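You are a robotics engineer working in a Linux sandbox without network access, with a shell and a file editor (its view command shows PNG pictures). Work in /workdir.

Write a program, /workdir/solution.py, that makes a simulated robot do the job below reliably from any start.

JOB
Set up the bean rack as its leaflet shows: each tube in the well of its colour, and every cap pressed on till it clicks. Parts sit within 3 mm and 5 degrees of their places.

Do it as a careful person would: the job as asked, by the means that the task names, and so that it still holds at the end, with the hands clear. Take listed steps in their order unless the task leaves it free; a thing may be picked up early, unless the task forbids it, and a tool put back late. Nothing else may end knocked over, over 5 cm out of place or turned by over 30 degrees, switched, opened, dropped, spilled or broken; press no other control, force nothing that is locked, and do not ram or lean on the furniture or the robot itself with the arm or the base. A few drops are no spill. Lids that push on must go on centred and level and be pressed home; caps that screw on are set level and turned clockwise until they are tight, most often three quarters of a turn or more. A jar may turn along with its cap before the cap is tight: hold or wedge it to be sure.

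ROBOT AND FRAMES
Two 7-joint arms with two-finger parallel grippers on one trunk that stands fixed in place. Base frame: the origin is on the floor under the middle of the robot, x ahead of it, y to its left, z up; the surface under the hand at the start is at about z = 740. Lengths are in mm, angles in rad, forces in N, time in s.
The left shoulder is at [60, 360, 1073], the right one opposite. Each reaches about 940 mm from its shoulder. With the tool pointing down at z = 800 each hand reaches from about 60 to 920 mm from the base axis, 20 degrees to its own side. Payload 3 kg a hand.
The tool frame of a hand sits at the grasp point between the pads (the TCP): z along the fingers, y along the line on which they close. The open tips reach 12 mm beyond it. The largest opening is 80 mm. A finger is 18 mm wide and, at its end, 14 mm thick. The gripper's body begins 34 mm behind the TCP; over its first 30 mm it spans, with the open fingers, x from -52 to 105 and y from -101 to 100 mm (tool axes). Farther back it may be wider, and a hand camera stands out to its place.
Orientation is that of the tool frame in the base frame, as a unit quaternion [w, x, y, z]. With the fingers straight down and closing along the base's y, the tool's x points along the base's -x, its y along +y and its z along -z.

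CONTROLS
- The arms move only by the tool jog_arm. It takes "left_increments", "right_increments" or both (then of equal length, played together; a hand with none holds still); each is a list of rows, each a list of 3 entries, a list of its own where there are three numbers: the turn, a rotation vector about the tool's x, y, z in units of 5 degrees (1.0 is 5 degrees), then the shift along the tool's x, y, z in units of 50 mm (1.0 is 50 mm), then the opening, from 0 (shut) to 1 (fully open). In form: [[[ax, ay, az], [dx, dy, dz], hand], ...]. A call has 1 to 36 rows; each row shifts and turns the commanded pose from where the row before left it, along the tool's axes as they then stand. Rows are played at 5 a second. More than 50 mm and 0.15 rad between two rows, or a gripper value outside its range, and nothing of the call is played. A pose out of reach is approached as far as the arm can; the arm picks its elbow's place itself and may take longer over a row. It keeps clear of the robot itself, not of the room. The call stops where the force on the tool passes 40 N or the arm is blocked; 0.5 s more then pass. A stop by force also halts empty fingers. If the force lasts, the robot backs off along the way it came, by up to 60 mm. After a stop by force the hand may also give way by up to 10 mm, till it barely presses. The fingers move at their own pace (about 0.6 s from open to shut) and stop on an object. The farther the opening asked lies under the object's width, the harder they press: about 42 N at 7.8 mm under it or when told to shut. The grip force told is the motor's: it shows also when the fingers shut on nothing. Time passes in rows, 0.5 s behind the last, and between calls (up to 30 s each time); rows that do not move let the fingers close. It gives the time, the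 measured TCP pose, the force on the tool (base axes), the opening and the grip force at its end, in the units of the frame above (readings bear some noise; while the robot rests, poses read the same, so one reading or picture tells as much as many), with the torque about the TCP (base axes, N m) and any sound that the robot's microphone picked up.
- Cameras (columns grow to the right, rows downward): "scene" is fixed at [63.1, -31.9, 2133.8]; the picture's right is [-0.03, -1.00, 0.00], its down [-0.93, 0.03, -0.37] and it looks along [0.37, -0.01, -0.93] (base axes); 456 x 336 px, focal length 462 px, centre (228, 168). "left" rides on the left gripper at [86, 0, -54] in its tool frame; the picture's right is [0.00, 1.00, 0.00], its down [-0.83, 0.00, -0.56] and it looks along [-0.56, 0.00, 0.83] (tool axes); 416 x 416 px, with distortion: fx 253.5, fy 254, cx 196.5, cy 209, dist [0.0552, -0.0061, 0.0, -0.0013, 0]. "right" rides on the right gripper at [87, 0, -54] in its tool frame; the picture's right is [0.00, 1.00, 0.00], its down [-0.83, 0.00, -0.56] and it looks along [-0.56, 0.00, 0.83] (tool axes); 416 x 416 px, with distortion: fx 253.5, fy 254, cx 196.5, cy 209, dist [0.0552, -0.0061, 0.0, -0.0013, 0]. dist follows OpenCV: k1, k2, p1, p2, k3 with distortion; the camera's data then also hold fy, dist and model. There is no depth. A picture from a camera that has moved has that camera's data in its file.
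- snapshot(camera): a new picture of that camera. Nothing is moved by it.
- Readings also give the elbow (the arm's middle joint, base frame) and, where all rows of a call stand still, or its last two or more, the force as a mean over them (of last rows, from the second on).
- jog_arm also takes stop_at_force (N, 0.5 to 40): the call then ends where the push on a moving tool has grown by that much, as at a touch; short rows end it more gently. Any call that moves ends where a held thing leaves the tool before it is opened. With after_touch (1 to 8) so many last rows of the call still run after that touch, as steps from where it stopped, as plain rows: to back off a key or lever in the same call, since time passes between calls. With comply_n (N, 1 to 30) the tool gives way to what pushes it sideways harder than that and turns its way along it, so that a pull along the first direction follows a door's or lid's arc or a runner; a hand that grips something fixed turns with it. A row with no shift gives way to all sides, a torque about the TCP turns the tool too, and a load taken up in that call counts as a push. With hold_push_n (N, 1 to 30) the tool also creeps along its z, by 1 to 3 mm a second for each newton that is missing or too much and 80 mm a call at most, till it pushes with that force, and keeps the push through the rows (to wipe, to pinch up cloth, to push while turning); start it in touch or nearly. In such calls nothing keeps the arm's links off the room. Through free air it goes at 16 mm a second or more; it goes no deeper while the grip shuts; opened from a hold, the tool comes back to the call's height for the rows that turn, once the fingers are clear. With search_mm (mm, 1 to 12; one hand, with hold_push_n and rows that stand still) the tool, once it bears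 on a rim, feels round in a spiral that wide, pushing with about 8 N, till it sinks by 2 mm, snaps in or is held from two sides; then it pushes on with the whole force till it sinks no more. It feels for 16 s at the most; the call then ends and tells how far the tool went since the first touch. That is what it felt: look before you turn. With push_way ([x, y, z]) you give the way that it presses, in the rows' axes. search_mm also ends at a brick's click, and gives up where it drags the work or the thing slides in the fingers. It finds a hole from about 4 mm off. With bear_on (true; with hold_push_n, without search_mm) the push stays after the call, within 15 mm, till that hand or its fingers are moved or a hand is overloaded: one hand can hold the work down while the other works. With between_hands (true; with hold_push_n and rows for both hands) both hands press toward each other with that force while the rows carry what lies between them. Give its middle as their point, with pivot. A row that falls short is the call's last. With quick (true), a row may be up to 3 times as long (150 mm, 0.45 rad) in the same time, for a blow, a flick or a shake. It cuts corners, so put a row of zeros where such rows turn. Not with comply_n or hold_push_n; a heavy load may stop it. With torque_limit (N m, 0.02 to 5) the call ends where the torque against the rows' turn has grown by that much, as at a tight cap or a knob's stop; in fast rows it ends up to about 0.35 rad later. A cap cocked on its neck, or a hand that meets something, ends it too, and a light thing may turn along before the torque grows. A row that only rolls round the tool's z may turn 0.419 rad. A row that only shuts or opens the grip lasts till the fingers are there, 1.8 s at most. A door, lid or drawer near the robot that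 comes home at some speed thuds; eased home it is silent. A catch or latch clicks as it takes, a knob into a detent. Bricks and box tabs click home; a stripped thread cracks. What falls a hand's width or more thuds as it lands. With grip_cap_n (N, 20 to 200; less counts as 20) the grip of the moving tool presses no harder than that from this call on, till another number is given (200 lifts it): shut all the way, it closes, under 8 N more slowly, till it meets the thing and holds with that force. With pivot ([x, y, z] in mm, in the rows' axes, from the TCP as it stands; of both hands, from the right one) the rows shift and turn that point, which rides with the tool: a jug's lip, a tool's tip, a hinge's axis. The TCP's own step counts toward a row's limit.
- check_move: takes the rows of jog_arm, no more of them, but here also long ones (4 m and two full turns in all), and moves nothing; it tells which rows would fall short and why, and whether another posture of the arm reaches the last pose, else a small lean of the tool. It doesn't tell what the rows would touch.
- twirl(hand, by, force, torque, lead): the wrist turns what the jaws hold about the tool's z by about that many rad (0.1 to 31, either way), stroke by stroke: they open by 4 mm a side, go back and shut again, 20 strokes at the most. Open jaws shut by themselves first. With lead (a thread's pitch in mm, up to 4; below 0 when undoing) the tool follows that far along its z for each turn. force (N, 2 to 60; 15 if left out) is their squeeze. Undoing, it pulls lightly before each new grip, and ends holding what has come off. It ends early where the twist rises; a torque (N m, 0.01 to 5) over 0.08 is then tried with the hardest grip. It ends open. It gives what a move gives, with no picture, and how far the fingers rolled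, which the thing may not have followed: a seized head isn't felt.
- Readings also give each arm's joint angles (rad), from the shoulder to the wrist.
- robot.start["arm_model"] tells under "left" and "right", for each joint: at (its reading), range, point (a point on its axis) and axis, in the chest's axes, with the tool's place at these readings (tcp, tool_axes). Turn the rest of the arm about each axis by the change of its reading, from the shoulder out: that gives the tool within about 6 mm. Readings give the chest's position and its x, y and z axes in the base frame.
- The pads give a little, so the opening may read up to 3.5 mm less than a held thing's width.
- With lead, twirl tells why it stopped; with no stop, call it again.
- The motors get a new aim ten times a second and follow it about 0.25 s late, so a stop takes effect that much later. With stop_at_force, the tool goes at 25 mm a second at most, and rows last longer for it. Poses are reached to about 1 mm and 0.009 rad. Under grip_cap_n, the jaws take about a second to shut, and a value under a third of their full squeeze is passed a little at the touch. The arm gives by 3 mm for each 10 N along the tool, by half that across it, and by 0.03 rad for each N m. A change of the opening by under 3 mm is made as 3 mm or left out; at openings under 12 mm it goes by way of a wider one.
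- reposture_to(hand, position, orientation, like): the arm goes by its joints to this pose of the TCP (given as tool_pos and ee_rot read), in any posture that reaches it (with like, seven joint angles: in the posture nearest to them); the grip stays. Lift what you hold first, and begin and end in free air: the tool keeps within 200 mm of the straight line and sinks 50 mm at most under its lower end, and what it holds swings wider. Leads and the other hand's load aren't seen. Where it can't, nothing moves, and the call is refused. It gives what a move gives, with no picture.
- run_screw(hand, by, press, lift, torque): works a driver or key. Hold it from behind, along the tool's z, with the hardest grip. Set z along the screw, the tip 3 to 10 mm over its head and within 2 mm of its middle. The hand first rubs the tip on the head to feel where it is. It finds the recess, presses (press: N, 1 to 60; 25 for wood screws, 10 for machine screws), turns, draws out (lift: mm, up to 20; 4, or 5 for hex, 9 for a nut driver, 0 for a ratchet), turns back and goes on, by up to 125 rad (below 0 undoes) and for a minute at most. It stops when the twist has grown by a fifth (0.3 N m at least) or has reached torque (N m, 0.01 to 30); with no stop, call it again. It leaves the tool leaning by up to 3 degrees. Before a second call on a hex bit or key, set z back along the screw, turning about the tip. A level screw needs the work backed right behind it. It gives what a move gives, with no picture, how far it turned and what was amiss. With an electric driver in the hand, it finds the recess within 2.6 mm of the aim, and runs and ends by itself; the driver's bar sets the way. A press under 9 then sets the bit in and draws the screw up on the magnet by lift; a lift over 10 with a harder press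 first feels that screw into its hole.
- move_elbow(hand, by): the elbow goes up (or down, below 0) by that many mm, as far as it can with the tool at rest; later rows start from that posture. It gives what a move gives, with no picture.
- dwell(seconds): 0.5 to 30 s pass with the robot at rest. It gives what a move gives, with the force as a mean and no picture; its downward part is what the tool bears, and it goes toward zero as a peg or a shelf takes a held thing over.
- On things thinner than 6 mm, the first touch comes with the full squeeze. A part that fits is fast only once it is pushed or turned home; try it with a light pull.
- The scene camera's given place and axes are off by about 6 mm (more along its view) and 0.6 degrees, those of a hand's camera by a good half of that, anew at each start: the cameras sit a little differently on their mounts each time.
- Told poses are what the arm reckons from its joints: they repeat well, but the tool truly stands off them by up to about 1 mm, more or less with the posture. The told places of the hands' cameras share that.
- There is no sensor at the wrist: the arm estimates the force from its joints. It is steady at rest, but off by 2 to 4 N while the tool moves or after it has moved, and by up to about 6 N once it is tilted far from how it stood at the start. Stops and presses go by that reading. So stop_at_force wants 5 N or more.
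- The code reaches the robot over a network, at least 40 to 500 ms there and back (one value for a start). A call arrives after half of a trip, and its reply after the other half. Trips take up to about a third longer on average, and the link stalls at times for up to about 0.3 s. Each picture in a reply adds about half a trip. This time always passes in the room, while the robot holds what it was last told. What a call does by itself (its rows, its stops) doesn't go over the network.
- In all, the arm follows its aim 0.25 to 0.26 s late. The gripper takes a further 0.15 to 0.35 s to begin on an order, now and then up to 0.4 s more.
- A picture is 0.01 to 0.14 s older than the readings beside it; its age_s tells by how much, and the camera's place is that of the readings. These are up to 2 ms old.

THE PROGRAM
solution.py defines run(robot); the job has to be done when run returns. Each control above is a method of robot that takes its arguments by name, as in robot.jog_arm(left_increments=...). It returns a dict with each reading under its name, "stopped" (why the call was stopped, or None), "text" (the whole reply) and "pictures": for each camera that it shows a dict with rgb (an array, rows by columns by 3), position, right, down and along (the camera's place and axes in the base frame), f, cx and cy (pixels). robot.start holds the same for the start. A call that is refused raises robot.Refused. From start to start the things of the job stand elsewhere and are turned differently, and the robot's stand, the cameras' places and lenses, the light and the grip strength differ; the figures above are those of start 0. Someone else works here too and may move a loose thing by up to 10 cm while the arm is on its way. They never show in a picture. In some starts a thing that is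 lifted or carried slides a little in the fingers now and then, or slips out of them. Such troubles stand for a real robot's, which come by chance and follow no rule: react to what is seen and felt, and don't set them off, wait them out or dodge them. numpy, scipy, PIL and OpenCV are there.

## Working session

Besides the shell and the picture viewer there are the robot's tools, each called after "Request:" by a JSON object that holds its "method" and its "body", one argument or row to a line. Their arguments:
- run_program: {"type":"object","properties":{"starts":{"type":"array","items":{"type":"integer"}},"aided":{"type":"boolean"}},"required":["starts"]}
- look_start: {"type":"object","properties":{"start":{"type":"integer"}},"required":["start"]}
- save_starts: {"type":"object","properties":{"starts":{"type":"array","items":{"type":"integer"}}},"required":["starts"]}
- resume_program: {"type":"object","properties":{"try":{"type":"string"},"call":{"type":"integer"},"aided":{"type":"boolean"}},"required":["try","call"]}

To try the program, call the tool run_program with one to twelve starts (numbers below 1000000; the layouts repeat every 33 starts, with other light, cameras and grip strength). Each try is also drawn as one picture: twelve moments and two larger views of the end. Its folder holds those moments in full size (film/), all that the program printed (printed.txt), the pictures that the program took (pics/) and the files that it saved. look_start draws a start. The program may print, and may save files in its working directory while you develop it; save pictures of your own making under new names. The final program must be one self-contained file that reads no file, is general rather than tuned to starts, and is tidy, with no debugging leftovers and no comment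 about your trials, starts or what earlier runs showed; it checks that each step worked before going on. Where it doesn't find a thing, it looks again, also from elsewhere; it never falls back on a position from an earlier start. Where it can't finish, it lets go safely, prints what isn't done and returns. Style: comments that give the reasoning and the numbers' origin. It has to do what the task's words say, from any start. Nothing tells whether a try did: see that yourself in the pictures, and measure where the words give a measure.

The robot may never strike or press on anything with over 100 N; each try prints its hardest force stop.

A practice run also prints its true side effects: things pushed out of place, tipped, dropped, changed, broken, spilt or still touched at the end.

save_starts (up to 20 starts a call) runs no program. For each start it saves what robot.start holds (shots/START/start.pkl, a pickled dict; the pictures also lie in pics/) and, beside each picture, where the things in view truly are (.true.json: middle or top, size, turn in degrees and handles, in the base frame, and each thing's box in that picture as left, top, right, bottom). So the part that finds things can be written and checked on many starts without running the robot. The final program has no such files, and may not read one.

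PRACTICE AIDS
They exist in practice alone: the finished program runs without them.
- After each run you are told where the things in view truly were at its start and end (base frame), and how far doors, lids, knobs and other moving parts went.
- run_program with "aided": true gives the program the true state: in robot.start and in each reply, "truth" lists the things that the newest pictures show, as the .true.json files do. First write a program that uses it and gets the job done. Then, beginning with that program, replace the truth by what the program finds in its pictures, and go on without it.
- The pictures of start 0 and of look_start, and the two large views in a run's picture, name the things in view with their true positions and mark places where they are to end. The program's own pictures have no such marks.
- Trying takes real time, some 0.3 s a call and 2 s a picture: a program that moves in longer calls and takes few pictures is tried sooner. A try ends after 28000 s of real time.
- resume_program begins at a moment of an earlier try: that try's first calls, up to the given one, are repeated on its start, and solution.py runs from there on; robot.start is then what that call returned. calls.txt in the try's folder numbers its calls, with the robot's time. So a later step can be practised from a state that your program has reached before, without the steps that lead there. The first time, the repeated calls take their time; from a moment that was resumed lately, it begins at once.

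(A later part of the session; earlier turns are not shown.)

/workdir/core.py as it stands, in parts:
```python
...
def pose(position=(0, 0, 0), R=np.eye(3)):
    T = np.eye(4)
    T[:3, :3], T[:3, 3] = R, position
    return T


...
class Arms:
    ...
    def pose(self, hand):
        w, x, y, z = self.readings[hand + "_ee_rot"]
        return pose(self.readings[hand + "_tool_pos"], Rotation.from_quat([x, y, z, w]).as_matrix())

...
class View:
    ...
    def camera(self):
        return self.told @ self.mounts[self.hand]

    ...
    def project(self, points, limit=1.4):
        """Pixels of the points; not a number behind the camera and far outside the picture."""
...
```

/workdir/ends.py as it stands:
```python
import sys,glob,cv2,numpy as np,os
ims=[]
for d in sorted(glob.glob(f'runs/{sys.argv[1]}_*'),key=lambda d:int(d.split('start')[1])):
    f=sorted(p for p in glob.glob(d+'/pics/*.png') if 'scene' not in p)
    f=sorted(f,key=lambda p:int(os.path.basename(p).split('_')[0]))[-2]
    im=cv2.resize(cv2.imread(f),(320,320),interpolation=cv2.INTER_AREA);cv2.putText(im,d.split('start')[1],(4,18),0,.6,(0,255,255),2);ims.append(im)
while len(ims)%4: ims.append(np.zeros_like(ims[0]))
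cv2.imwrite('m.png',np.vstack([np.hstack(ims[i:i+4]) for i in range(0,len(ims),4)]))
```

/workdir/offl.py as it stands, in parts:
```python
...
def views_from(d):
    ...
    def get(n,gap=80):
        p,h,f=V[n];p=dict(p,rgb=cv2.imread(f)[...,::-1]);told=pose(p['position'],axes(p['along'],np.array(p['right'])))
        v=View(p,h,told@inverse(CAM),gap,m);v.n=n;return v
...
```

Request:
{"method": "run_program", "body": {
  "starts": [1082,1083,1084,1085,1086,1087,1088,1089,1090,1091,1113,1059]
}}

```text
start 1082: the program ran to its end; ended at 600 s after 277 calls; force stops 0; side effects: none; picture: runs/036_start1082/film.png
truly, at the start (base frame, mm): bean rack base middle [699.0, 50.0, 788.0], turned -90.0 degrees; oak guide bar middle [565.0, 50.0, 770.0], turned -90.0 degrees; red bean tube middle [616.0, 241.0, 804.0], turned -55.0 degrees; yellow bean tube middle [734.0, 271.0, 803.0], turned 142.0 degrees; green bean tube middle [516.0, 389.0, 755.0], turned -169.0 degrees; blue bean tube middle [751.0, 330.0, 803.0], turned 117.0 degrees; purple bean tube middle [687.0, 410.0, 755.0], turned -13.0 degrees; tube cap middle [703.0, -286.0, 749.0], turned 124.0 degrees; tube cap middle [626.0, -301.0, 749.0], turned 134.0 degrees; tube cap middle [783.0, 117.0, 758.0], turned -3.0 degrees; tube cap middle [542.0, -220.0, 765.0], turned 154.0 degrees; tube cap middle [663.0, -145.0, 765.0], turned 71.0 degrees; rack parts board middle [640.0, 50.0, 752.0], turned -90.0 degrees; bean rack leaflet middle [909.0, -214.0, 873.0], turned -88.0 degrees; red napkin middle [603.0, -429.0, 748.0], its own corners [[572.0, -302.0, 741.0], [641.0, -484.0, 754.0], [619.0, -382.0, 755.0], [730.0, -435.0, 749.0]], 36% lying open
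truly, at the end (base frame, mm): bean rack base middle [328.0, 1.0, 772.0], turned -90.0 degrees; oak guide bar middle [334.0, 0.0, 797.0], turned -90.0 degrees; red bean tube middle [333.0, 101.0, 800.0], turned -84.0 degrees; yellow bean tube middle [334.0, 51.0, 800.0], turned 112.0 degrees; green bean tube middle [333.0, 1.0, 800.0], turned 11.0 degrees; blue bean tube middle [334.0, -49.0, 800.0], turned 12.0 degrees; purple bean tube middle [334.0, -100.0, 800.0], turned 120.0 degrees; tube cap middle [334.0, -100.0, 842.0], turned -109.0 degrees; tube cap middle [334.0, -49.0, 842.0], turned -119.0 degrees; tube cap middle [333.0, 1.0, 842.0], turned -122.0 degrees; tube cap middle [334.0, 51.0, 842.0], turned -161.0 degrees; tube cap middle [333.0, 101.0, 842.0], turned 116.0 degrees; red napkin middle [603.0, -429.0, 748.0], its own corners [[572.0, -302.0, 741.0], [641.0, -484.0, 754.0], [619.0, -382.0, 755.0], [730.0, -435.0, 749.0]], 36% lying open
The rack is set up, and all five caps have clicked.

start 1083: the program ran to its end; ended at 602 s after 286 calls; force stops 0; side effects: none; picture: runs/036_start1083/film.png
truly, at the start (base frame, mm): bean rack base middle [801.0, 2.0, 788.0], turned -88.0 degrees; oak guide bar middle [667.0, -2.0, 770.0], turned -88.0 degrees; red bean tube middle [562.0, 78.0, 755.0], turned 91.0 degrees; yellow bean tube middle [845.0, 212.0, 803.0], turned 3.0 degrees; green bean tube middle [618.0, 179.0, 804.0], turned 96.0 degrees; blue bean tube middle [798.0, 346.0, 755.0], turned -178.0 degrees; purple bean tube middle [790.0, 188.0, 803.0], turned 74.0 degrees; tube cap middle [566.0, -61.0, 749.0], turned -12.0 degrees; tube cap middle [836.0, -247.0, 765.0], turned -69.0 degrees; tube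 cap middle [708.0, -279.0, 765.0], turned 76.0 degrees; tube cap middle [594.0, -311.0, 749.0], turned -106.0 degrees; tube cap middle [604.0, -205.0, 758.0], turned 144.0 degrees; red napkin middle [703.0, -479.0, 748.0], its own corners [[672.0, -352.0, 741.0], [741.0, -534.0, 754.0], [719.0, -432.0, 755.0], [830.0, -485.0, 749.0]], 36% lying open; rack parts board middle [742.0, 0.0, 752.0], turned -88.0 degrees
truly, at the end (base frame, mm): bean rack base middle [432.0, -8.0, 772.0], turned -88.0 degrees; oak guide bar middle [438.0, -7.0, 797.0], turned -88.0 degrees; red bean tube middle [436.0, 93.0, 800.0], turned -99.0 degrees; yellow bean tube middle [437.0, 43.0, 800.0], turned -53.0 degrees; green bean tube middle [438.0, -7.0, 800.0], turned 68.0 degrees; blue bean tube middle [440.0, -57.0, 800.0], turned 80.0 degrees; purple bean tube middle [442.0, -108.0, 800.0], turned 31.0 degrees; tube cap middle [437.0, 43.0, 842.0], turned 30.0 degrees; tube cap middle [440.0, -57.0, 842.0], turned -37.0 degrees; tube cap middle [438.0, -7.0, 842.0], turned 122.0 degrees; tube cap middle [442.0, -108.0, 842.0], turned 149.0 degrees; tube cap middle [436.0, 93.0, 842.0], turned -150.0 degrees
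The rack is set up, and all five caps have clicked.

start 1084: the program ran to its end; ended at 603 s after 283 calls; force stops 0; side effects: none; picture: runs/036_start1084/film.png
truly, at the start (base frame, mm): bean rack base middle [699.0, 50.0, 788.0], turned -90.0 degrees; oak guide bar middle [565.0, 50.0, 770.0], turned -90.0 degrees; red bean tube middle [596.0, 398.0, 755.0], turned -6.0 degrees; yellow bean tube middle [833.0, 56.0, 755.0], turned 91.0 degrees; green bean tube middle [522.0, 254.0, 804.0], turned 56.0 degrees; blue bean tube middle [732.0, 399.0, 755.0], turned 178.0 degrees; purple bean tube middle [743.0, 261.0, 803.0], turned 170.0 degrees; tube cap middle [725.0, -140.0, 765.0], turned 90.0 degrees; tube cap middle [497.0, -143.0, 758.0], turned -138.0 degrees; tube cap middle [543.0, -253.0, 758.0], turned 167.0 degrees; tube cap middle [464.0, -41.0, 749.0], turned -85.0 degrees; tube cap middle [604.0, -230.0, 765.0], turned 30.0 degrees; rack parts board middle [640.0, 50.0, 752.0], turned -90.0 degrees; bean rack leaflet middle [889.0, -267.0, 873.0], turned -89.0 degrees; red napkin middle [603.0, -429.0, 748.0], its own corners [[572.0, -302.0, 741.0], [641.0, -484.0, 754.0], [619.0, -382.0, 755.0], [730.0, -435.0, 749.0]], 36% lying open
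truly, at the end (base frame, mm): bean rack base middle [330.0, -1.0, 772.0], turned -90.0 degrees; oak guide bar middle [336.0, -1.0, 797.0], turned -90.0 degrees; red bean tube middle [336.0, 99.0, 800.0], turned -152.0 degrees; yellow bean tube middle [335.0, 49.0, 800.0], turned -4.0 degrees; green bean tube middle [335.0, -1.0, 800.0], turned 11.0 degrees; blue bean tube middle [336.0, -51.0, 800.0], turned -48.0 degrees; purple bean tube middle [336.0, -101.0, 800.0], turned 109.0 degrees; tube cap middle [335.0, -1.0, 842.0], turned 149.0 degrees; tube cap middle [336.0, 99.0, 842.0], turned -70.0 degrees; tube cap middle [336.0, -51.0, 842.0], turned 180.0 degrees; tube cap middle [336.0, -101.0, 842.0], turned 115.0 degrees; tube cap middle [335.0, 49.0, 842.0], turned 75.0 degrees; red napkin middle [603.0, -429.0, 748.0], its own corners [[572.0, -302.0, 741.0], [641.0, -484.0, 754.0], [619.0, -382.0, 755.0], [730.0, -435.0, 749.0]], 36% lying open; bean rack leaflet middle [889.0, -267.0, 873.0], turned -89.0 degrees
The rack is set up, and all five caps have clicked.

start 1085: the program ran to its end; ended at 974 s after 443 calls; force stops 0; side effects: none; picture: runs/036_start1085/film.png
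truly, at the start (base frame, mm): bean rack base middle [699.0, 50.0, 788.0], turned -90.0 degrees; oak guide bar middle [565.0, 50.0, 770.0], turned -90.0 degrees; red bean tube middle [461.0, 114.0, 788.0], turned 7.0 degrees; yellow bean tube middle [688.0, 271.0, 803.0], turned -152.0 degrees; green bean tube middle [459.0, 234.0, 788.0], turned 134.0 degrees; blue bean tube middle [623.0, 78.0, 804.0], turned -21.0 degrees; purple bean tube middle [845.0, 281.0, 755.0], turned -90.0 degrees; tube cap middle [785.0, 128.0, 757.0], turned 80.0 degrees; tube cap middle [526.0, -173.0, 765.0], turned 17.0 degrees; tube cap middle [498.0, -4.0, 758.0], turned 44.0 degrees; tube cap middle [507.0, -234.0, 758.0], turned 72.0 degrees; tube cap middle [497.0, -100.0, 758.0], turned 21.0 degrees; rack parts board middle [640.0, 50.0, 752.0], turned -90.0 degrees; bean rack leaflet middle [899.0, -182.0, 873.0], turned -89.0 degrees; red napkin middle [603.0, -429.0, 748.0], its own corners [[572.0, -302.0, 741.0], [641.0, -484.0, 754.0], [619.0, -382.0, 755.0], [730.0, -435.0, 749.0]], 36% lying open
truly, at the end (base frame, mm): bean rack base middle [327.0, 1.0, 772.0], turned -90.0 degrees; oak guide bar middle [333.0, 2.0, 797.0], turned -90.0 degrees; red bean tube middle [334.0, 101.0, 800.0], turned -24.0 degrees; yellow bean tube middle [333.0, 52.0, 800.0], turned 176.0 degrees; green bean tube middle [333.0, 2.0, 800.0], turned 88.0 degrees; blue bean tube middle [333.0, -48.0, 800.0], turned -74.0 degrees; purple bean tube middle [333.0, -98.0, 800.0], turned -96.0 degrees; tube cap middle [333.0, -98.0, 842.0], turned -23.0 degrees; tube cap middle [333.0, 52.0, 842.0], turned 71.0 degrees; tube cap middle [334.0, 101.0, 842.0], turned -18.0 degrees; tube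 cap middle [333.0, -48.0, 842.0], turned -117.0 degrees; tube cap middle [333.0, 2.0, 842.0], turned -67.0 degrees; red napkin middle [603.0, -429.0, 748.0], its own corners [[572.0, -302.0, 741.0], [641.0, -484.0, 754.0], [619.0, -382.0, 755.0], [730.0, -435.0, 749.0]], 36% lying open
Trouble: the blue tube has left the fingers
Trouble: the purple tube has left the fingers
Trouble: the purple tube does not seem to sit right
The rack is set up, and all five caps have clicked.

start 1086: the program ran to its end; ended at 543 s after 269 calls; force stops 0; side effects: none; picture: runs/036_start1086/film.png
truly, at the start (base frame, mm): bean rack base middle [812.0, 45.0, 787.0], turned 2.0 degrees; oak guide bar middle [628.0, -24.0, 770.0], turned -90.0 degrees; red bean tube middle [511.0, 63.0, 755.0], turned -90.0 degrees; yellow bean tube middle [818.0, 242.0, 803.0], turned -69.0 degrees; green bean tube middle [616.0, 207.0, 804.0], turned 31.0 degrees; blue bean tube middle [777.0, 169.0, 803.0], turned -16.0 degrees; purple bean tube middle [687.0, -51.0, 804.0], turned 123.0 degrees; tube cap middle [775.0, -206.0, 765.0], turned -126.0 degrees; tube cap middle [699.0, -289.0, 765.0], turned -47.0 degrees; tube cap middle [627.0, -246.0, 765.0], turned 163.0 degrees; tube cap middle [560.0, 1.0, 758.0], turned 39.0 degrees; tube cap middle [690.0, -110.0, 765.0], turned -47.0 degrees; rack parts board middle [703.0, -24.0, 752.0], turned -90.0 degrees
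truly, at the end (base frame, mm): bean rack base middle [392.0, 2.0, 772.0], turned -90.0 degrees; oak guide bar middle [398.0, 2.0, 797.0], turned -90.0 degrees; red bean tube middle [398.0, 102.0, 800.0], turned -16.0 degrees; yellow bean tube middle [399.0, 51.0, 800.0], turned -128.0 degrees; green bean tube middle [398.0, 1.0, 800.0], turned -13.0 degrees; blue bean tube middle [397.0, -48.0, 800.0], turned -47.0 degrees; purple bean tube middle [396.0, -99.0, 800.0], turned 152.0 degrees; tube cap middle [397.0, -48.0, 842.0], turned -81.0 degrees; tube cap middle [396.0, -98.0, 842.0], turned -3.0 degrees; tube cap middle [398.0, 1.0, 842.0], turned -167.0 degrees; tube cap middle [398.0, 102.0, 842.0], turned -11.0 degrees; tube cap middle [399.0, 51.0, 842.0], turned 12.0 degrees; red napkin middle [653.0, -479.0, 748.0], its own corners [[622.0, -352.0, 741.0], [691.0, -534.0, 754.0], [669.0, -432.0, 755.0], [780.0, -485.0, 749.0]], 36% lying open
The rack is set up, and all five caps have clicked.

start 1087: the program ran to its end; ended at 617 s after 273 calls; force stops 0; side effects: none; picture: runs/036_start1087/film.png
truly, at the start (base frame, mm): bean rack base middle [708.0, -63.0, 788.0], turned -89.0 degrees; oak guide bar middle [574.0, -66.0, 770.0], turned -89.0 degrees; red bean tube middle [445.0, 45.0, 755.0], turned -88.0 degrees; yellow bean tube middle [716.0, 141.0, 803.0], turned -66.0 degrees; green bean tube middle [455.0, 199.0, 755.0], turned 93.0 degrees; blue bean tube middle [841.0, 104.0, 755.0], turned 94.0 degrees; purple bean tube middle [830.0, 14.0, 755.0], turned -91.0 degrees; tube cap middle [581.0, -243.0, 765.0], turned 14.0 degrees; tube cap middle [642.0, -243.0, 765.0], turned 88.0 degrees; tube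 cap middle [507.0, -184.0, 757.0], turned 146.0 degrees; tube cap middle [510.0, -259.0, 757.0], turned -63.0 degrees; tube cap middle [699.0, -327.0, 765.0], turned -52.0 degrees; rack parts board middle [649.0, -65.0, 752.0], turned -89.0 degrees
truly, at the end (base frame, mm): bean rack base middle [337.0, 3.0, 772.0], turned -89.0 degrees; oak guide bar middle [343.0, 3.0, 797.0], turned -89.0 degrees; red bean tube middle [340.0, 103.0, 800.0], turned -10.0 degrees; yellow bean tube middle [342.0, 54.0, 800.0], turned -97.0 degrees; green bean tube middle [343.0, 2.0, 800.0], turned 170.0 degrees; blue bean tube middle [343.0, -48.0, 800.0], turned 13.0 degrees; purple bean tube middle [344.0, -97.0, 800.0], turned -160.0 degrees; tube cap middle [343.0, 2.0, 842.0], turned 60.0 degrees; tube cap middle [343.0, -48.0, 842.0], turned 120.0 degrees; tube cap middle [340.0, 103.0, 842.0], turned -135.0 degrees; tube cap middle [342.0, 54.0, 842.0], turned 14.0 degrees; tube cap middle [344.0, -97.0, 842.0], turned -6.0 degrees
The rack is set up, and all five caps have clicked.

start 1088: the program ran to its end; ended at 578 s after 263 calls; force stops 0; side effects: none; picture: runs/036_start1088/film.png
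truly, at the start (base frame, mm): bean rack base middle [701.0, -56.0, 788.0], turned -90.0 degrees; oak guide bar middle [567.0, -57.0, 770.0], turned -90.0 degrees; red bean tube middle [575.0, 298.0, 755.0], turned 1.0 degrees; yellow bean tube middle [761.0, 160.0, 803.0], turned 148.0 degrees; green bean tube middle [442.0, 196.0, 755.0], turned 90.0 degrees; blue bean tube middle [754.0, 232.0, 803.0], turned -150.0 degrees; purple bean tube middle [646.0, 297.0, 755.0], turned -180.0 degrees; tube cap middle [729.0, -246.0, 765.0], turned 90.0 degrees; tube cap middle [715.0, -304.0, 765.0], turned 12.0 degrees; tube cap middle [625.0, -213.0, 765.0], turned 174.0 degrees; tube cap middle [522.0, -302.0, 765.0], turned -39.0 degrees; tube cap middle [527.0, -242.0, 765.0], turned 180.0 degrees; rack parts board middle [642.0, -57.0, 752.0], turned -90.0 degrees; bean rack leaflet middle [893.0, -305.0, 873.0], turned -90.0 degrees; red napkin middle [603.0, -529.0, 748.0], its own corners [[572.0, -402.0, 741.0], [641.0, -584.0, 754.0], [619.0, -482.0, 755.0], [730.0, -535.0, 749.0]], 36% lying open
truly, at the end (base frame, mm): bean rack base middle [332.0, -9.0, 772.0], turned -90.0 degrees; oak guide bar middle [338.0, -9.0, 797.0], turned -90.0 degrees; red bean tube middle [338.0, 92.0, 800.0], turned -160.0 degrees; yellow bean tube middle [338.0, 41.0, 800.0], turned 73.0 degrees; green bean tube middle [338.0, -10.0, 800.0], turned -101.0 degrees; blue bean tube middle [338.0, -59.0, 800.0], turned 146.0 degrees; purple bean tube middle [337.0, -110.0, 800.0], turned 11.0 degrees; tube cap middle [338.0, 41.0, 842.0], turned 161.0 degrees; tube cap middle [337.0, -110.0, 842.0], turned 59.0 degrees; tube cap middle [338.0, 92.0, 842.0], turned -141.0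 degrees; tube cap middle [338.0, -10.0, 842.0], turned 6.0 degrees; tube cap middle [338.0, -59.0, 842.0], turned -155.0 degrees; bean rack leaflet middle [893.0, -305.0, 873.0], turned -90.0 degrees
The rack is set up, and all five caps have clicked.

start 1089: the program ran to its end; ended at 672 s after 310 calls; force stops 0; side effects: none; picture: runs/036_start1089/film.png
truly, at the start (base frame, mm): bean rack base middle [699.0, 17.0, 788.0], turned -91.0 degrees; oak guide bar middle [565.0, 18.0, 770.0], turned -91.0 degrees; red bean tube middle [550.0, 280.0, 804.0], turned -173.0 degrees; yellow bean tube middle [646.0, 301.0, 803.0], turned 22.0 degrees; green bean tube middle [442.0, 197.0, 755.0], turned -77.0 degrees; blue bean tube middle [720.0, 301.0, 803.0], turned -91.0 degrees; purple bean tube middle [827.0, 181.0, 755.0], turned -90.0 degrees; tube cap middle [818.0, 76.0, 749.0], turned 168.0 degrees; tube cap middle [682.0, -238.0, 765.0], turned 89.0 degrees; tube cap middle [492.0, -90.0, 757.0], turned -121.0 degrees; tube cap middle [675.0, -169.0, 765.0], turned 81.0 degrees; tube cap middle [511.0, -277.0, 757.0], turned 74.0 degrees; rack parts board middle [640.0, 18.0, 752.0], turned -91.0 degrees; red napkin middle [603.0, -479.0, 748.0], its own corners [[572.0, -352.0, 741.0], [641.0, -534.0, 754.0], [619.0, -432.0, 755.0], [730.0, -485.0, 749.0]], 36% lying open
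truly, at the end (base frame, mm): bean rack base middle [329.0, 20.0, 772.0], turned -90.0 degrees; oak guide bar middle [335.0, 20.0, 797.0], turned -90.0 degrees; red bean tube middle [335.0, 120.0, 800.0], turned 155.0 degrees; yellow bean tube middle [335.0, 70.0, 800.0], turned 21.0 degrees; green bean tube middle [335.0, 20.0, 800.0], turned 11.0 degrees; blue bean tube middle [335.0, -30.0, 800.0], turned -107.0 degrees; purple bean tube middle [333.0, -80.0, 800.0], turned 115.0 degrees; tube cap middle [333.0, -80.0, 842.0], turned -41.0 degrees; tube cap middle [335.0, 20.0, 842.0], turned 134.0 degrees; tube cap middle [335.0, 120.0, 842.0], turned -171.0 degrees; tube cap middle [335.0, 70.0, 842.0], turned 114.0 degrees; tube cap middle [335.0, -30.0, 842.0], turned 102.0 degrees; red napkin middle [603.0, -479.0, 748.0], its own corners [[572.0, -352.0, 741.0], [641.0, -534.0, 754.0], [619.0, -432.0, 755.0], [730.0, -485.0, 749.0]], 36% lying open
Trouble: the cap for the purple tube has left the fingers
The rack is set up, and all five caps have clicked.

start 1090: the program ran to its end; ended at 573 s after 257 calls; force stops 0; side effects: none; picture: runs/036_start1090/film.png
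truly, at the start (base frame, mm): bean rack base middle [699.0, 9.0, 788.0], turned 115.0 degrees; oak guide bar middle [565.0, 0.0, 770.0], turned -90.0 degrees; red bean tube middle [479.0, 132.0, 788.0], turned -117.0 degrees; yellow bean tube middle [750.0, 194.0, 803.0], turned 38.0 degrees; green bean tube middle [522.0, 219.0, 804.0], turned 42.0 degrees; blue bean tube middle [755.0, 279.0, 803.0], turned 107.0 degrees; purple bean tube middle [441.0, -36.0, 755.0], turned -56.0 degrees; tube cap middle [698.0, -184.0, 765.0], turned -46.0 degrees; tube cap middle [685.0, -255.0, 765.0], turned 90.0 degrees; tube cap middle [497.0, -197.0, 758.0], turned -82.0 degrees; tube cap middle [603.0, -277.0, 765.0], turned -104.0 degrees; tube cap middle [543.0, -263.0, 765.0], turned -172.0 degrees; rack parts board middle [640.0, 0.0, 752.0], turned -90.0 degrees; red napkin middle [603.0, -479.0, 748.0], its own corners [[572.0, -352.0, 741.0], [641.0, -534.0, 754.0], [619.0, -432.0, 755.0], [730.0, -485.0, 749.0]], 36% lying open
truly, at the end (base frame, mm): bean rack base middle [326.0, 0.0, 772.0], turned 90.0 degrees; oak guide bar middle [320.0, 0.0, 797.0], turned -90.0 degrees; red bean tube middle [319.0, -101.0, 800.0], turned -162.0 degrees; yellow bean tube middle [321.0, -50.0, 799.0], turned 10.0 degrees; green bean tube middle [319.0, 1.0, 800.0], turned -4.0 degrees; blue bean tube middle [319.0, 50.0, 800.0], turned 49.0 degrees; purple bean tube middle [321.0, 100.0, 800.0], turned 79.0 degrees; tube cap middle [321.0, -50.0, 842.0], turned -15.0 degrees; tube cap middle [321.0, 100.0, 842.0], turned 136.0 degrees; tube cap middle [319.0, -101.0, 842.0], turned -19.0 degrees; tube cap middle [319.0, 1.0, 842.0], turned -30.0 degrees; tube cap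 middle [319.0, 50.0, 842.0], turned -128.0 degrees; red napkin middle [603.0, -479.0, 748.0], its own corners [[572.0, -352.0, 741.0], [641.0, -534.0, 754.0], [619.0, -432.0, 755.0], [730.0, -485.0, 749.0]], 36% lying open
The rack is set up, and all five caps have clicked.

start 1091: the program ran to its end; ended at 502 s after 241 calls; force stops 0; side effects: none; picture: runs/036_start1091/film.png
truly, at the start (base frame, mm): bean rack base middle [752.0, 4.0, 787.0], turned 177.0 degrees; oak guide bar middle [565.0, 0.0, 770.0], turned -90.0 degrees; red bean tube middle [465.0, 199.0, 788.0], turned -147.0 degrees; yellow bean tube middle [827.0, 81.0, 755.0], turned -98.0 degrees; green bean tube middle [489.0, 257.0, 788.0], turned 125.0 degrees; blue bean tube middle [751.0, 250.0, 803.0], turned -151.0 degrees; purple bean tube middle [698.0, 122.0, 803.0], turned 18.0 degrees; tube cap middle [664.0, -279.0, 765.0], turned 111.0 degrees; tube cap middle [532.0, -266.0, 765.0], turned 78.0 degrees; tube cap middle [497.0, -23.0, 758.0], turned 82.0 degrees; tube cap middle [586.0, -186.0, 765.0], turned 77.0 degrees; tube cap middle [660.0, -81.0, 765.0], turned -105.0 degrees; rack parts board middle [640.0, 0.0, 752.0], turned -90.0 degrees; red napkin middle [603.0, -479.0, 748.0], its own corners [[572.0, -352.0, 741.0], [641.0, -534.0, 754.0], [619.0, -432.0, 755.0], [730.0, -485.0, 749.0]], 36% lying open
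truly, at the end (base frame, mm): bean rack base middle [340.0, 0.0, 772.0], turned 90.0 degrees; oak guide bar middle [334.0, 0.0, 797.0], turned -90.0 degrees; red bean tube middle [334.0, -100.0, 800.0], turned 168.0 degrees; yellow bean tube middle [335.0, -50.0, 800.0], turned -86.0 degrees; green bean tube middle [334.0, 1.0, 800.0], turned 94.0 degrees; blue bean tube middle [334.0, 51.0, 800.0], turned 147.0 degrees; purple bean tube middle [335.0, 101.0, 800.0], turned -10.0 degrees; tube cap middle [335.0, 101.0, 842.0], turned 172.0 degrees; tube cap middle [334.0, 51.0, 842.0], turned 123.0 degrees; tube cap middle [334.0, -100.0, 842.0], turned 23.0 degrees; tube cap middle [334.0, 1.0, 842.0], turned 121.0 degrees; tube cap middle [335.0, -50.0, 842.0], turned -90.0 degrees; red napkin middle [603.0, -479.0, 748.0], its own corners [[572.0, -352.0, 741.0], [641.0, -534.0, 754.0], [619.0, -432.0, 755.0], [730.0, -485.0, 749.0]], 36% lying open; bean rack leaflet middle [892.0, -294.0, 873.0], turned -89.0 degrees
The rack is set up, and all five caps have clicked.

start 1113: the program ran to its end; ended at 775 s after 346 calls; force stops 0; side effects: none; picture: runs/036_start1113/film.png
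truly, at the start (base frame, mm): bean rack base middle [699.0, 50.0, 788.0], turned -90.0 degrees; oak guide bar middle [565.0, 50.0, 770.0], turned -90.0 degrees; red bean tube middle [523.0, 256.0, 804.0], turned -22.0 degrees; yellow bean tube middle [758.0, 268.0, 803.0], turned 60.0 degrees; green bean tube middle [624.0, 112.0, 804.0], turned -158.0 degrees; blue bean tube middle [643.0, 320.0, 803.0], turned 86.0 degrees; purple bean tube middle [825.0, 148.0, 755.0], turned -92.0 degrees; tube cap middle [657.0, -138.0, 765.0], turned -28.0 degrees; tube cap middle [644.0, -220.0, 765.0], turned 61.0 degrees; tube cap middle [738.0, -197.0, 765.0], turned 95.0 degrees; tube cap middle [529.0, -137.0, 765.0], turned -128.0 degrees; tube cap middle [503.0, -235.0, 757.0], turned 148.0 degrees; rack parts board middle [640.0, 50.0, 752.0], turned -90.0 degrees; red napkin middle [603.0, -429.0, 748.0], its own corners [[572.0, -302.0, 741.0], [641.0, -484.0, 754.0], [619.0, -382.0, 755.0], [730.0, -435.0, 749.0]], 36% lying open; bean rack leaflet middle [910.0, -245.0, 873.0], turned -89.0 degrees
truly, at the end (base frame, mm): bean rack base middle [330.0, 0.0, 772.0], turned -90.0 degrees; oak guide bar middle [337.0, 1.0, 797.0], turned -90.0 degrees; red bean tube middle [337.0, 101.0, 800.0], turned -55.0 degrees; yellow bean tube middle [337.0, 51.0, 800.0], turned -3.0 degrees; green bean tube middle [336.0, 1.0, 800.0], turned 158.0 degrees; blue bean tube middle [336.0, -49.0, 800.0], turned 41.0 degrees; purple bean tube middle [337.0, -99.0, 800.0], turned -109.0 degrees; tube cap middle [336.0, 1.0, 842.0], turned 2.0 degrees; tube cap middle [337.0, 101.0, 842.0], turned 106.0 degrees; tube cap middle [336.0, -49.0, 842.0], turned 150.0 degrees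; tube cap middle [337.0, 51.0, 842.0], turned -98.0 degrees; tube cap middle [337.0, -99.0, 842.0], turned -159.0 degrees; red napkin middle [603.0, -429.0, 748.0], its own corners [[572.0, -302.0, 741.0], [641.0, -484.0, 754.0], [619.0, -382.0, 755.0], [730.0, -435.0, 749.0]], 36% lying open
Trouble: the blue tube does not seem to sit right
Trouble: the fingers missed the cap for the blue tube
The rack is set up, and all five caps have clicked.

start 1059: the program ran to its end; ended at 576 s after 266 calls; force stops 0; side effects: none; picture: runs/036_start1059/film.png
truly, at the start (base frame, mm): bean rack base middle [778.0, 148.0, 788.0], turned -81.0 degrees; oak guide bar middle [615.0, 100.0, 770.0], turned -90.0 degrees; red bean tube middle [661.0, 294.0, 804.0], turned 90.0 degrees; yellow bean tube middle [672.0, 102.0, 804.0], turned -35.0 degrees; green bean tube middle [523.0, 237.0, 788.0], turned -150.0 degrees; blue bean tube middle [800.0, 358.0, 803.0], turned -147.0 degrees; purple bean tube middle [699.0, 453.0, 755.0], turned 180.0 degrees; tube cap middle [743.0, -146.0, 765.0], turned 97.0 degrees; tube cap middle [582.0, -155.0, 765.0], turned -28.0 degrees; tube cap middle [496.0, 17.0, 749.0], turned 92.0 degrees; tube cap middle [660.0, -115.0, 765.0], turned -61.0 degrees; tube cap middle [593.0, -82.0, 765.0], turned 110.0 degrees; bean rack leaflet middle [960.0, -170.0, 873.0], turned -90.0 degrees; red napkin middle [653.0, -379.0, 748.0], its own corners [[622.0, -252.0, 741.0], [691.0, -434.0, 754.0], [669.0, -332.0, 755.0], [780.0, -385.0, 749.0]], 36% lying open; rack parts board middle [690.0, 100.0, 752.0], turned -90.0 degrees
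truly, at the end (base frame, mm): bean rack base middle [379.0, -25.0, 772.0], turned -90.0 degrees; oak guide bar middle [384.0, -24.0, 797.0], turned -90.0 degrees; red bean tube middle [384.0, 76.0, 800.0], turned 44.0 degrees; yellow bean tube middle [384.0, 27.0, 800.0], turned -79.0 degrees; green bean tube middle [385.0, -24.0, 800.0], turned 179.0 degrees; blue bean tube middle [384.0, -74.0, 799.0], turned 138.0 degrees; purple bean tube middle [384.0, -124.0, 800.0], turned 57.0 degrees; tube cap middle [384.0, -74.0, 842.0], turned 126.0 degrees; tube cap middle [385.0, -24.0, 842.0], turned 2.0 degrees; tube cap middle [384.0, -124.0, 842.0], turned 120.0 degrees; tube cap middle [384.0, 27.0, 842.0], turned -32.0 degrees; tube cap middle [384.0, 76.0, 842.0], turned 140.0 degrees; red napkin middle [653.0, -379.0, 748.0], its own corners [[622.0, -252.0, 741.0], [691.0, -434.0, 754.0], [669.0, -332.0, 755.0], [780.0, -385.0, 749.0]], 36% lying open
The rack is set up, and all five caps have clicked.
```

```bash
cd /workdir; export OMP_NUM_THREADS=1; python3 ends.py 036; cat t65.py; ls runs/036_start1085 runs/036_start1085/film | head -40
```

```text
from offl import *
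rows=[]
for st in sys.argv[1:]:
    d=glob.glob(f'runs/*_start{st}')[-1];N,V,get,m=views_from(d);G=groups(N,V);print(st,[[len(x) for x in g] for g in G])
    for g in G[1:]:
        k=N.index(g[0][0]);ns=N[k-4:k];print('  ',[(n,V[n][1]) for n in ns])
        rows.append(np.hstack([cv2.resize(cv2.imread(V[n][2]),(312,312),interpolation=cv2.INTER_AREA) for n in ns]))
cv2.imwrite('m1.png',np.vstack(rows))
runs/036_start1085:
calls.txt
film
film.png
pics
printed.txt
solution.py

runs/036_start1085/film:
00_0s.png
01_28s.png
02_92s.png
03_122s.png
04_165s.png
05_209s.png
06_303s.png
07_386s.png
08_486s.png
09_604s.png
10_838s.png
11_974s.png
```

View /workdir/m.png

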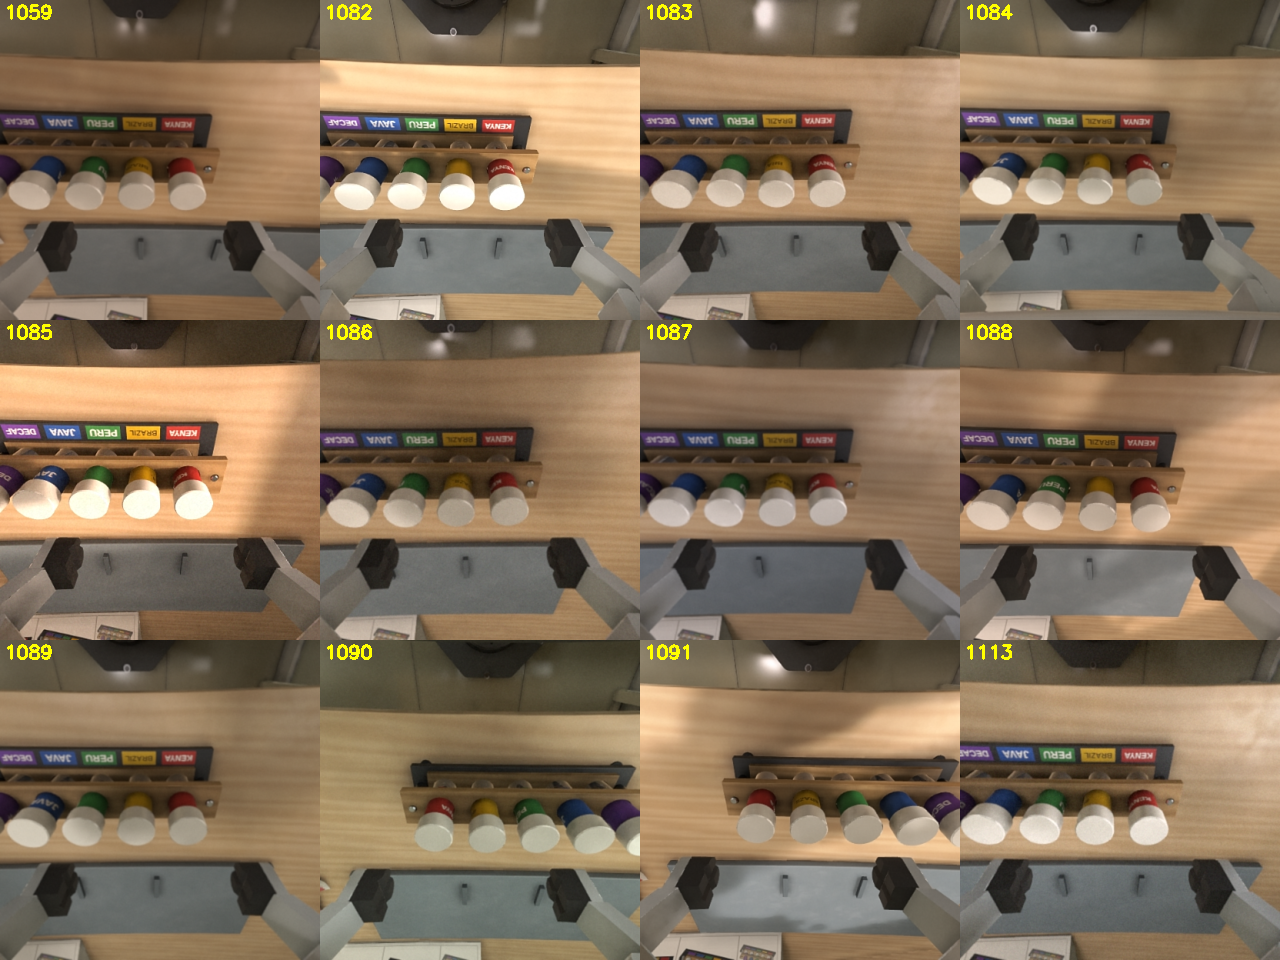

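View /workdir/runs/036_start1091/film.png

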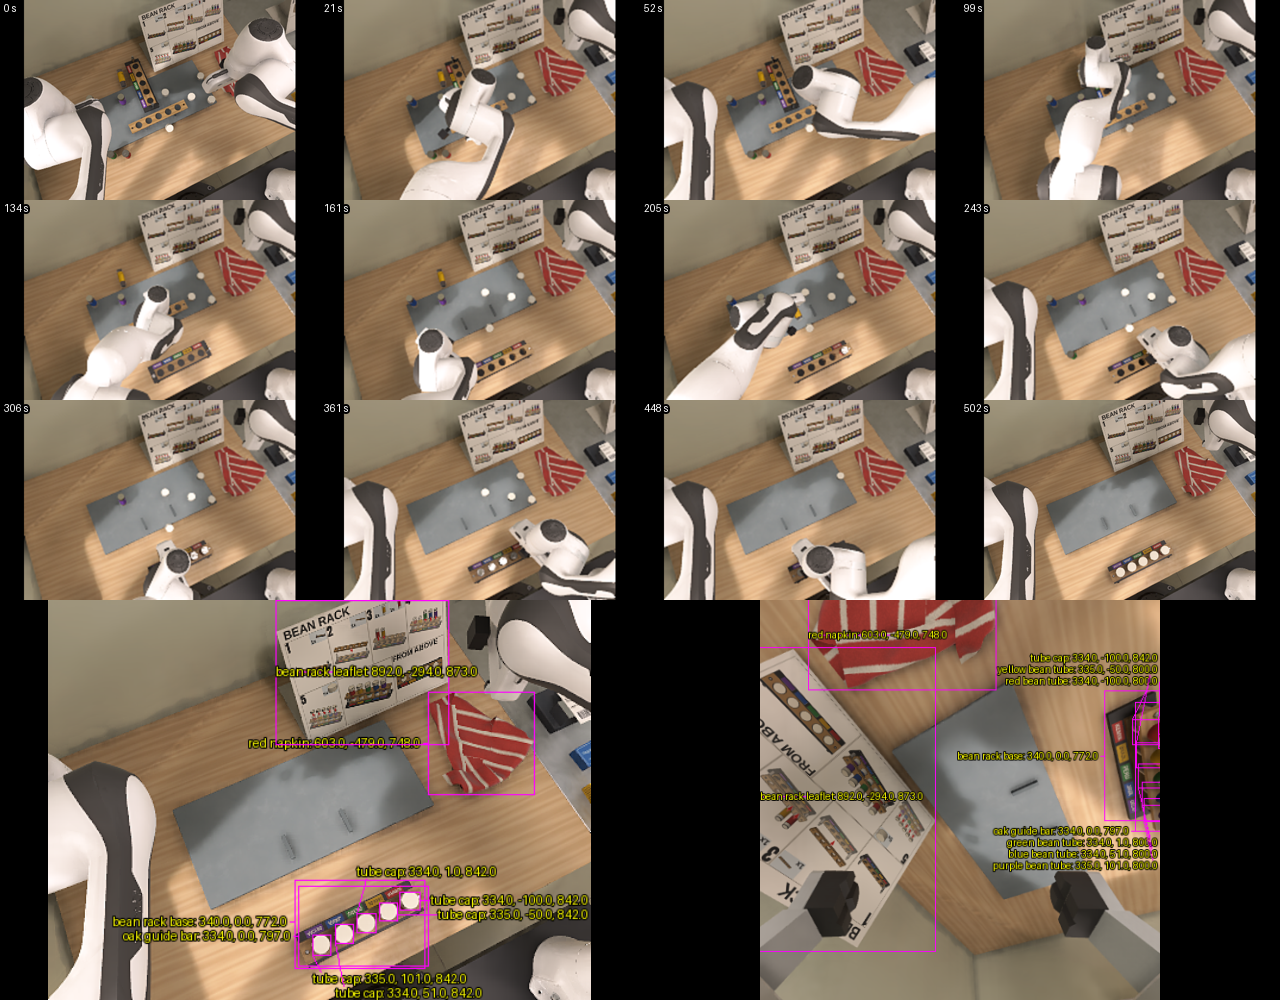

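```bash
cd /workdir; ls v pics data | head -60; sed -n 1,40p src/a_head.py; grep -n "def sites" -A45 src/f_plan.py
```

```text
data:
bars.pkl
cal.pkl
capgrips.pkl
case_82.pkl
case_90.pkl
case_91.pkl
case_92.pkl
case_94.pkl
case_95.pkl
case_97.pkl
case_98.pkl
grips.pkl
prof.pkl
rack_surv.pkl
sim.txt
sim_out.txt

pics:

v:
a.png
b.png
w.png
"""Sets up the bean rack in the leaflet's order: base, guide bar, tubes, caps.

The hand cameras first survey the table. Each part is then looked at closely before it is taken, in the fingers, and
in the rack. Tubes that lie and caps that are upside down are turned by passing them from hand to hand. Whenever a
check fails, everything is found anew and the work goes on from what is really there.

Lengths are in mm, forces in N, angles in rad. Poses are 4 x 4 matrices in the robot's base frame.
"""
import copy
import itertools
from collections import namedtuple
from contextlib import contextmanager, suppress
from functools import lru_cache

import cv2
import numpy as np
from scipy.ndimage import gaussian_filter1d, maximum_filter
from scipy.spatial.transform import Rotation

HANDS = ("left", "right")
SIDE = {"left": 1, "right": -1}
OTHER = {"left": "right", "right": "left"}
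X, Y, Z = np.eye(3)
DOWN = np.diag([-1.0, 1.0, -1.0])  # fingers down, camera on the robot's side
DEG = np.pi / 180


class Trouble(Exception):
    """A step did not work out."""


# ---------------------------------------------------------------- geometry

def unit(v):
    return v / (np.linalg.norm(v, axis=-1, keepdims=True) + 1e-12)


def turn(rotvec):
    return cv2.Rodrigues(np.asarray(rotvec, float))[0]

310:    def sites(self):
311-        """Places for the base, the best first: on the table before the board or, at need, on the board itself."""
312-        room, still = self.room, [np.eye(4)]
313-        solids, skins, needs = room.solids(without=[room.base]), {}, {}
314-        for part in [part for part in room.standing() if part is not room.base]:
315-            skins[part] = bare(part.skin(part.T))
316-            count = 24 if abs(part.T[2, 2]) > 0.7 else 4  # a part that stands can be taken from all round
317-            if best := list(itertools.islice(self.grasp_options(part, solids, SPARES[0]), count)):
318-                needs[part] = carried(hand_skin(part.width + SPARES[0])[::3], [tool for _, tool in best])
319-        tall = [part for part, skin in skins.items() if skin[:, 2].max() > TABLE + 55]  # higher than a lying tube
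320-        spots = [(((y + 305) / 40) ** 2, (x, y, TABLE - BOARD))
321-                 for x in range(-250, 251, 25) for y in (-335, -320, -305, -290)]
322-        spots += [(40, (x, 50, 0)) for x in range(-125, 126, 25)]
323-        sites = []
324-        for cost, spot in spots:
325-            T = room.board @ pose(spot + Z * BASE_HEIGHT)
326-            if abs(T[1, 3]) > 200:  # the far hand would not reach all wells
327-                continue
328-            cost += self.site_cost(T)
329-            on_it = [part for part, skin in skins.items() if not is_clear(skin, still, [Solid(T, RACK)], 5)]
330-            upper = Solid(T, RACK * (1, 0.5, 1))  # the finished rack must leave room to take the other parts
331-            cramps = {part: 6 * ramp(upper.distance(hands).min(1).max(), 25, 0) ** 2 for part, hands in needs.items()}
332-            for site in T @ np.array(HALF_TURNS):
333-                way = self.way_to(site)
334-                blocking = on_it + [p for p in tall if p not in on_it and not is_clear(skins[p], still, way, 14)]
335-                extra = 2 * len(blocking) + sum(cramp for part, cramp in cramps.items() if part not in blocking)
336-                sites.append(Site(cost + extra + angle_between(room.base.T, site), site, on_it, blocking))
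337-        return sorted(sites, key=lambda site: site.cost)
338-
339-    def spare_places(self, part, R, away_from=None):
340-        """Roomy places on the table or the board to leave a part, turned as near to the rotation R as it can be."""
341-        room = self.room
342-        solids, places = room.solids(without=[part]), []
343-        if part is not room.base and not room.base.seated:
344-            solids += room.reserved
345-        flat = part.resting(R)
346-        slant = rotvec(R @ flat.T)
347-        if not part.is_round:  # a long part finds room only along the board's sides
348-            flat = turn(swing(flat[:, 0], room.board[:3, 0] * np.sign(flat[:, 0] @ room.board[:3, 0]))) @ flat
349-        # A cap falls flat by itself from up to 63 degrees, which spares the hand from leaning so far.
350-        tilts = [0] + [a for a in (18, 36, 50) if isinstance(part, Cap) and a * DEG < np.linalg.norm(slant) + 0.1]
351-        for x, y in itertools.product(range(-300, 301, 50), (-300, -255, -210, -60, 0, 60)):
352-            spot = apply(room.board, (x, y, 0 if abs(y) < BOARD_HALF[1] else TABLE - BOARD))
353-            # The hand's body needs 110 mm round it, and both arms work best 560 mm before their shoulders.
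354-            crowd = ramp(min(s.distance(spot + 35 * Z) for s in solids[2:] if s.high[2] > BOARD + 12), 130, 30)
355-            cost = 6 * crowd + (spot[0] - 600) ** 2 / 200 ** 2 + (abs(spot[1]) - 170) ** 2 / 120 ** 2
```

```bash
cd /workdir; ls -la v; python3 -c "
import cv2
for f in 'abw': print(cv2.imread(f'v/{f}.png').shape)"; grep -ln -i leaflet dev_e*.py e?.py; ls runs | head -20
```

```text
total 5020
drwxr-xr-x  2 agent agent    4096 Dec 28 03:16 .
drwxr-xr-x 12 agent agent    4096 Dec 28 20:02 ..
-rw-r--r--  1 agent agent 2007610 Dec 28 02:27 a.png
-rw-r--r--  1 agent agent 2073198 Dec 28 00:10 b.png
-rw-r--r--  1 agent agent 1041244 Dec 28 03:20 w.png
(1040, 1560, 3)
(1400, 1600, 3)
(832, 1248, 3)
e4.py
002_start1
004_start0
005_start7
006_start5
007_start34
007_start35
007_start36
007_start38
007_start41
007_start42
007_start45
007_start46
007_start48
007_start49
007_start53
007_start59
008_start0
009_start0
010_start0
010_start1
```

```bash
cd /workdir; cat e4.py | head -30; ls runs/002_start1 runs/002_start1/pics | head -50; ls runs/004_start0/pics | head -30
```

```text
from ed import *
sub(D,'''"""The poses of loose caps, the surest first. The search ends once it is sure of as many as are wanted."""''','''"""The poses of loose caps, the surest first. Unlikely spots are tried only while it is sure of too few."""''')
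between(D,"    raw, views = views,","        near = [view","""    views = [view.without(tall) for view in views]
    for rank, spot in enumerate(cap_spots(views)):
        sure = [cap.T for cap in found if sureness(cap) > 4]
        if rank > 24 and len(sure) >= wanted:
            break
""")
sub(D,"def cap_spots(views, height):","def cap_spots(views):")
sub(D,"    blobs = fuse(views, height, stands_out)\n","    height = TABLE + 20  # between the tops of caps on the table and the middles of those on the board\n    blobs = fuse(views, height, stands_out)\n")
sub(D,"\n\nimport os\nVARIANT=int(os.environ.get('V',0))\n","")
sub(G,"""            if room.leaflet is not None and all(part.hand or part.T is not None for part in room.parts):
                break
""","""            # What has failed twice may have been mistaken for something else.
            if room.leaflet is not None and all(p.hand or p.T is not None and p.failures < 2 for p in self.undone()):
                break
""")
sub('src/e_room.py',"""    boxes = [((-143, -46, -BASE_HEIGHT), (143, 30, -WELL_DEPTH)), ((-121""","""    boxes = [((-143, -46, -BASE_HEIGHT), (143, 30, -WELL_DEPTH)), ((-121""")
runs/002_start1:
pics

runs/002_start1/pics:
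000_left.json
000_left.png
000_right.json
000_right.png
000_scene.json
000_scene.png
000_left.json
000_left.png
000_right.json
000_right.png
000_scene.json
000_scene.png
003_left.json
003_left.png
006_left.json
006_left.png
008_left.json
008_left.png
010_left.json
010_left.png
013_left.json
013_left.png
015_left.json
015_left.png
017_left.json
017_left.png
020_left.json
020_left.png
024_right.json
024_right.png
026_right.json
026_right.png
029_right.json
029_right.png
031_right.json
031_right.png
```

```bash
cd /workdir; export OMP_NUM_THREADS=1; cat > t71.py <<'EOF'
from offl import *
d='runs/036_start1091';N,V,get,m=views_from(d)
T=pose((892,-294,873))
c=[]
for n in N:
    v=get(n);p=v.project(np.array([[892.,-294,873]]))[0]
    if 100<p[0]<316 and 70<p[1]<260: c.append((np.linalg.norm(v.camera[:3,3]-T[:3,3]),n))
c.sort();print(c[:4])
cv2.imwrite('m1.png',np.hstack([cv2.resize(cv2.imread(V[n][2]),None,fx=2,fy=2,interpolation=cv2.INTER_CUBIC) for _,n in c[:2]]))
EOF
python3 t71.py
```

```text
[]Traceback (most recent call last):
  File "/workdir/t71.py", line 9, in <module>
    cv2.imwrite('m1.png',np.hstack([cv2.resize(cv2.imread(V[n][2]),None,fx=2,fy=2,interpolation=cv2.INTER_CUBIC) for _,n in c[:2]]))
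                         ~~~~~~~~~^^^^^^^^^^^^^^^^^^^^^^^^^^^^^^^^^^^^^^^^^^^^^^^^^^^^^^^^^^^^^^^^^^^^^^^^^^^^^^^^^^^^^^^^^^^^^^^^^
    return _nx.concatenate(arrs, 1, dtype=dtype, casting=casting)
           ~~~~~~~~~~~~~~~^^^^^^^^^^^^^^^^^^^^^^^^^^^^^^^^^^^^^^^
ValueError: need at least one array to concatenate
```

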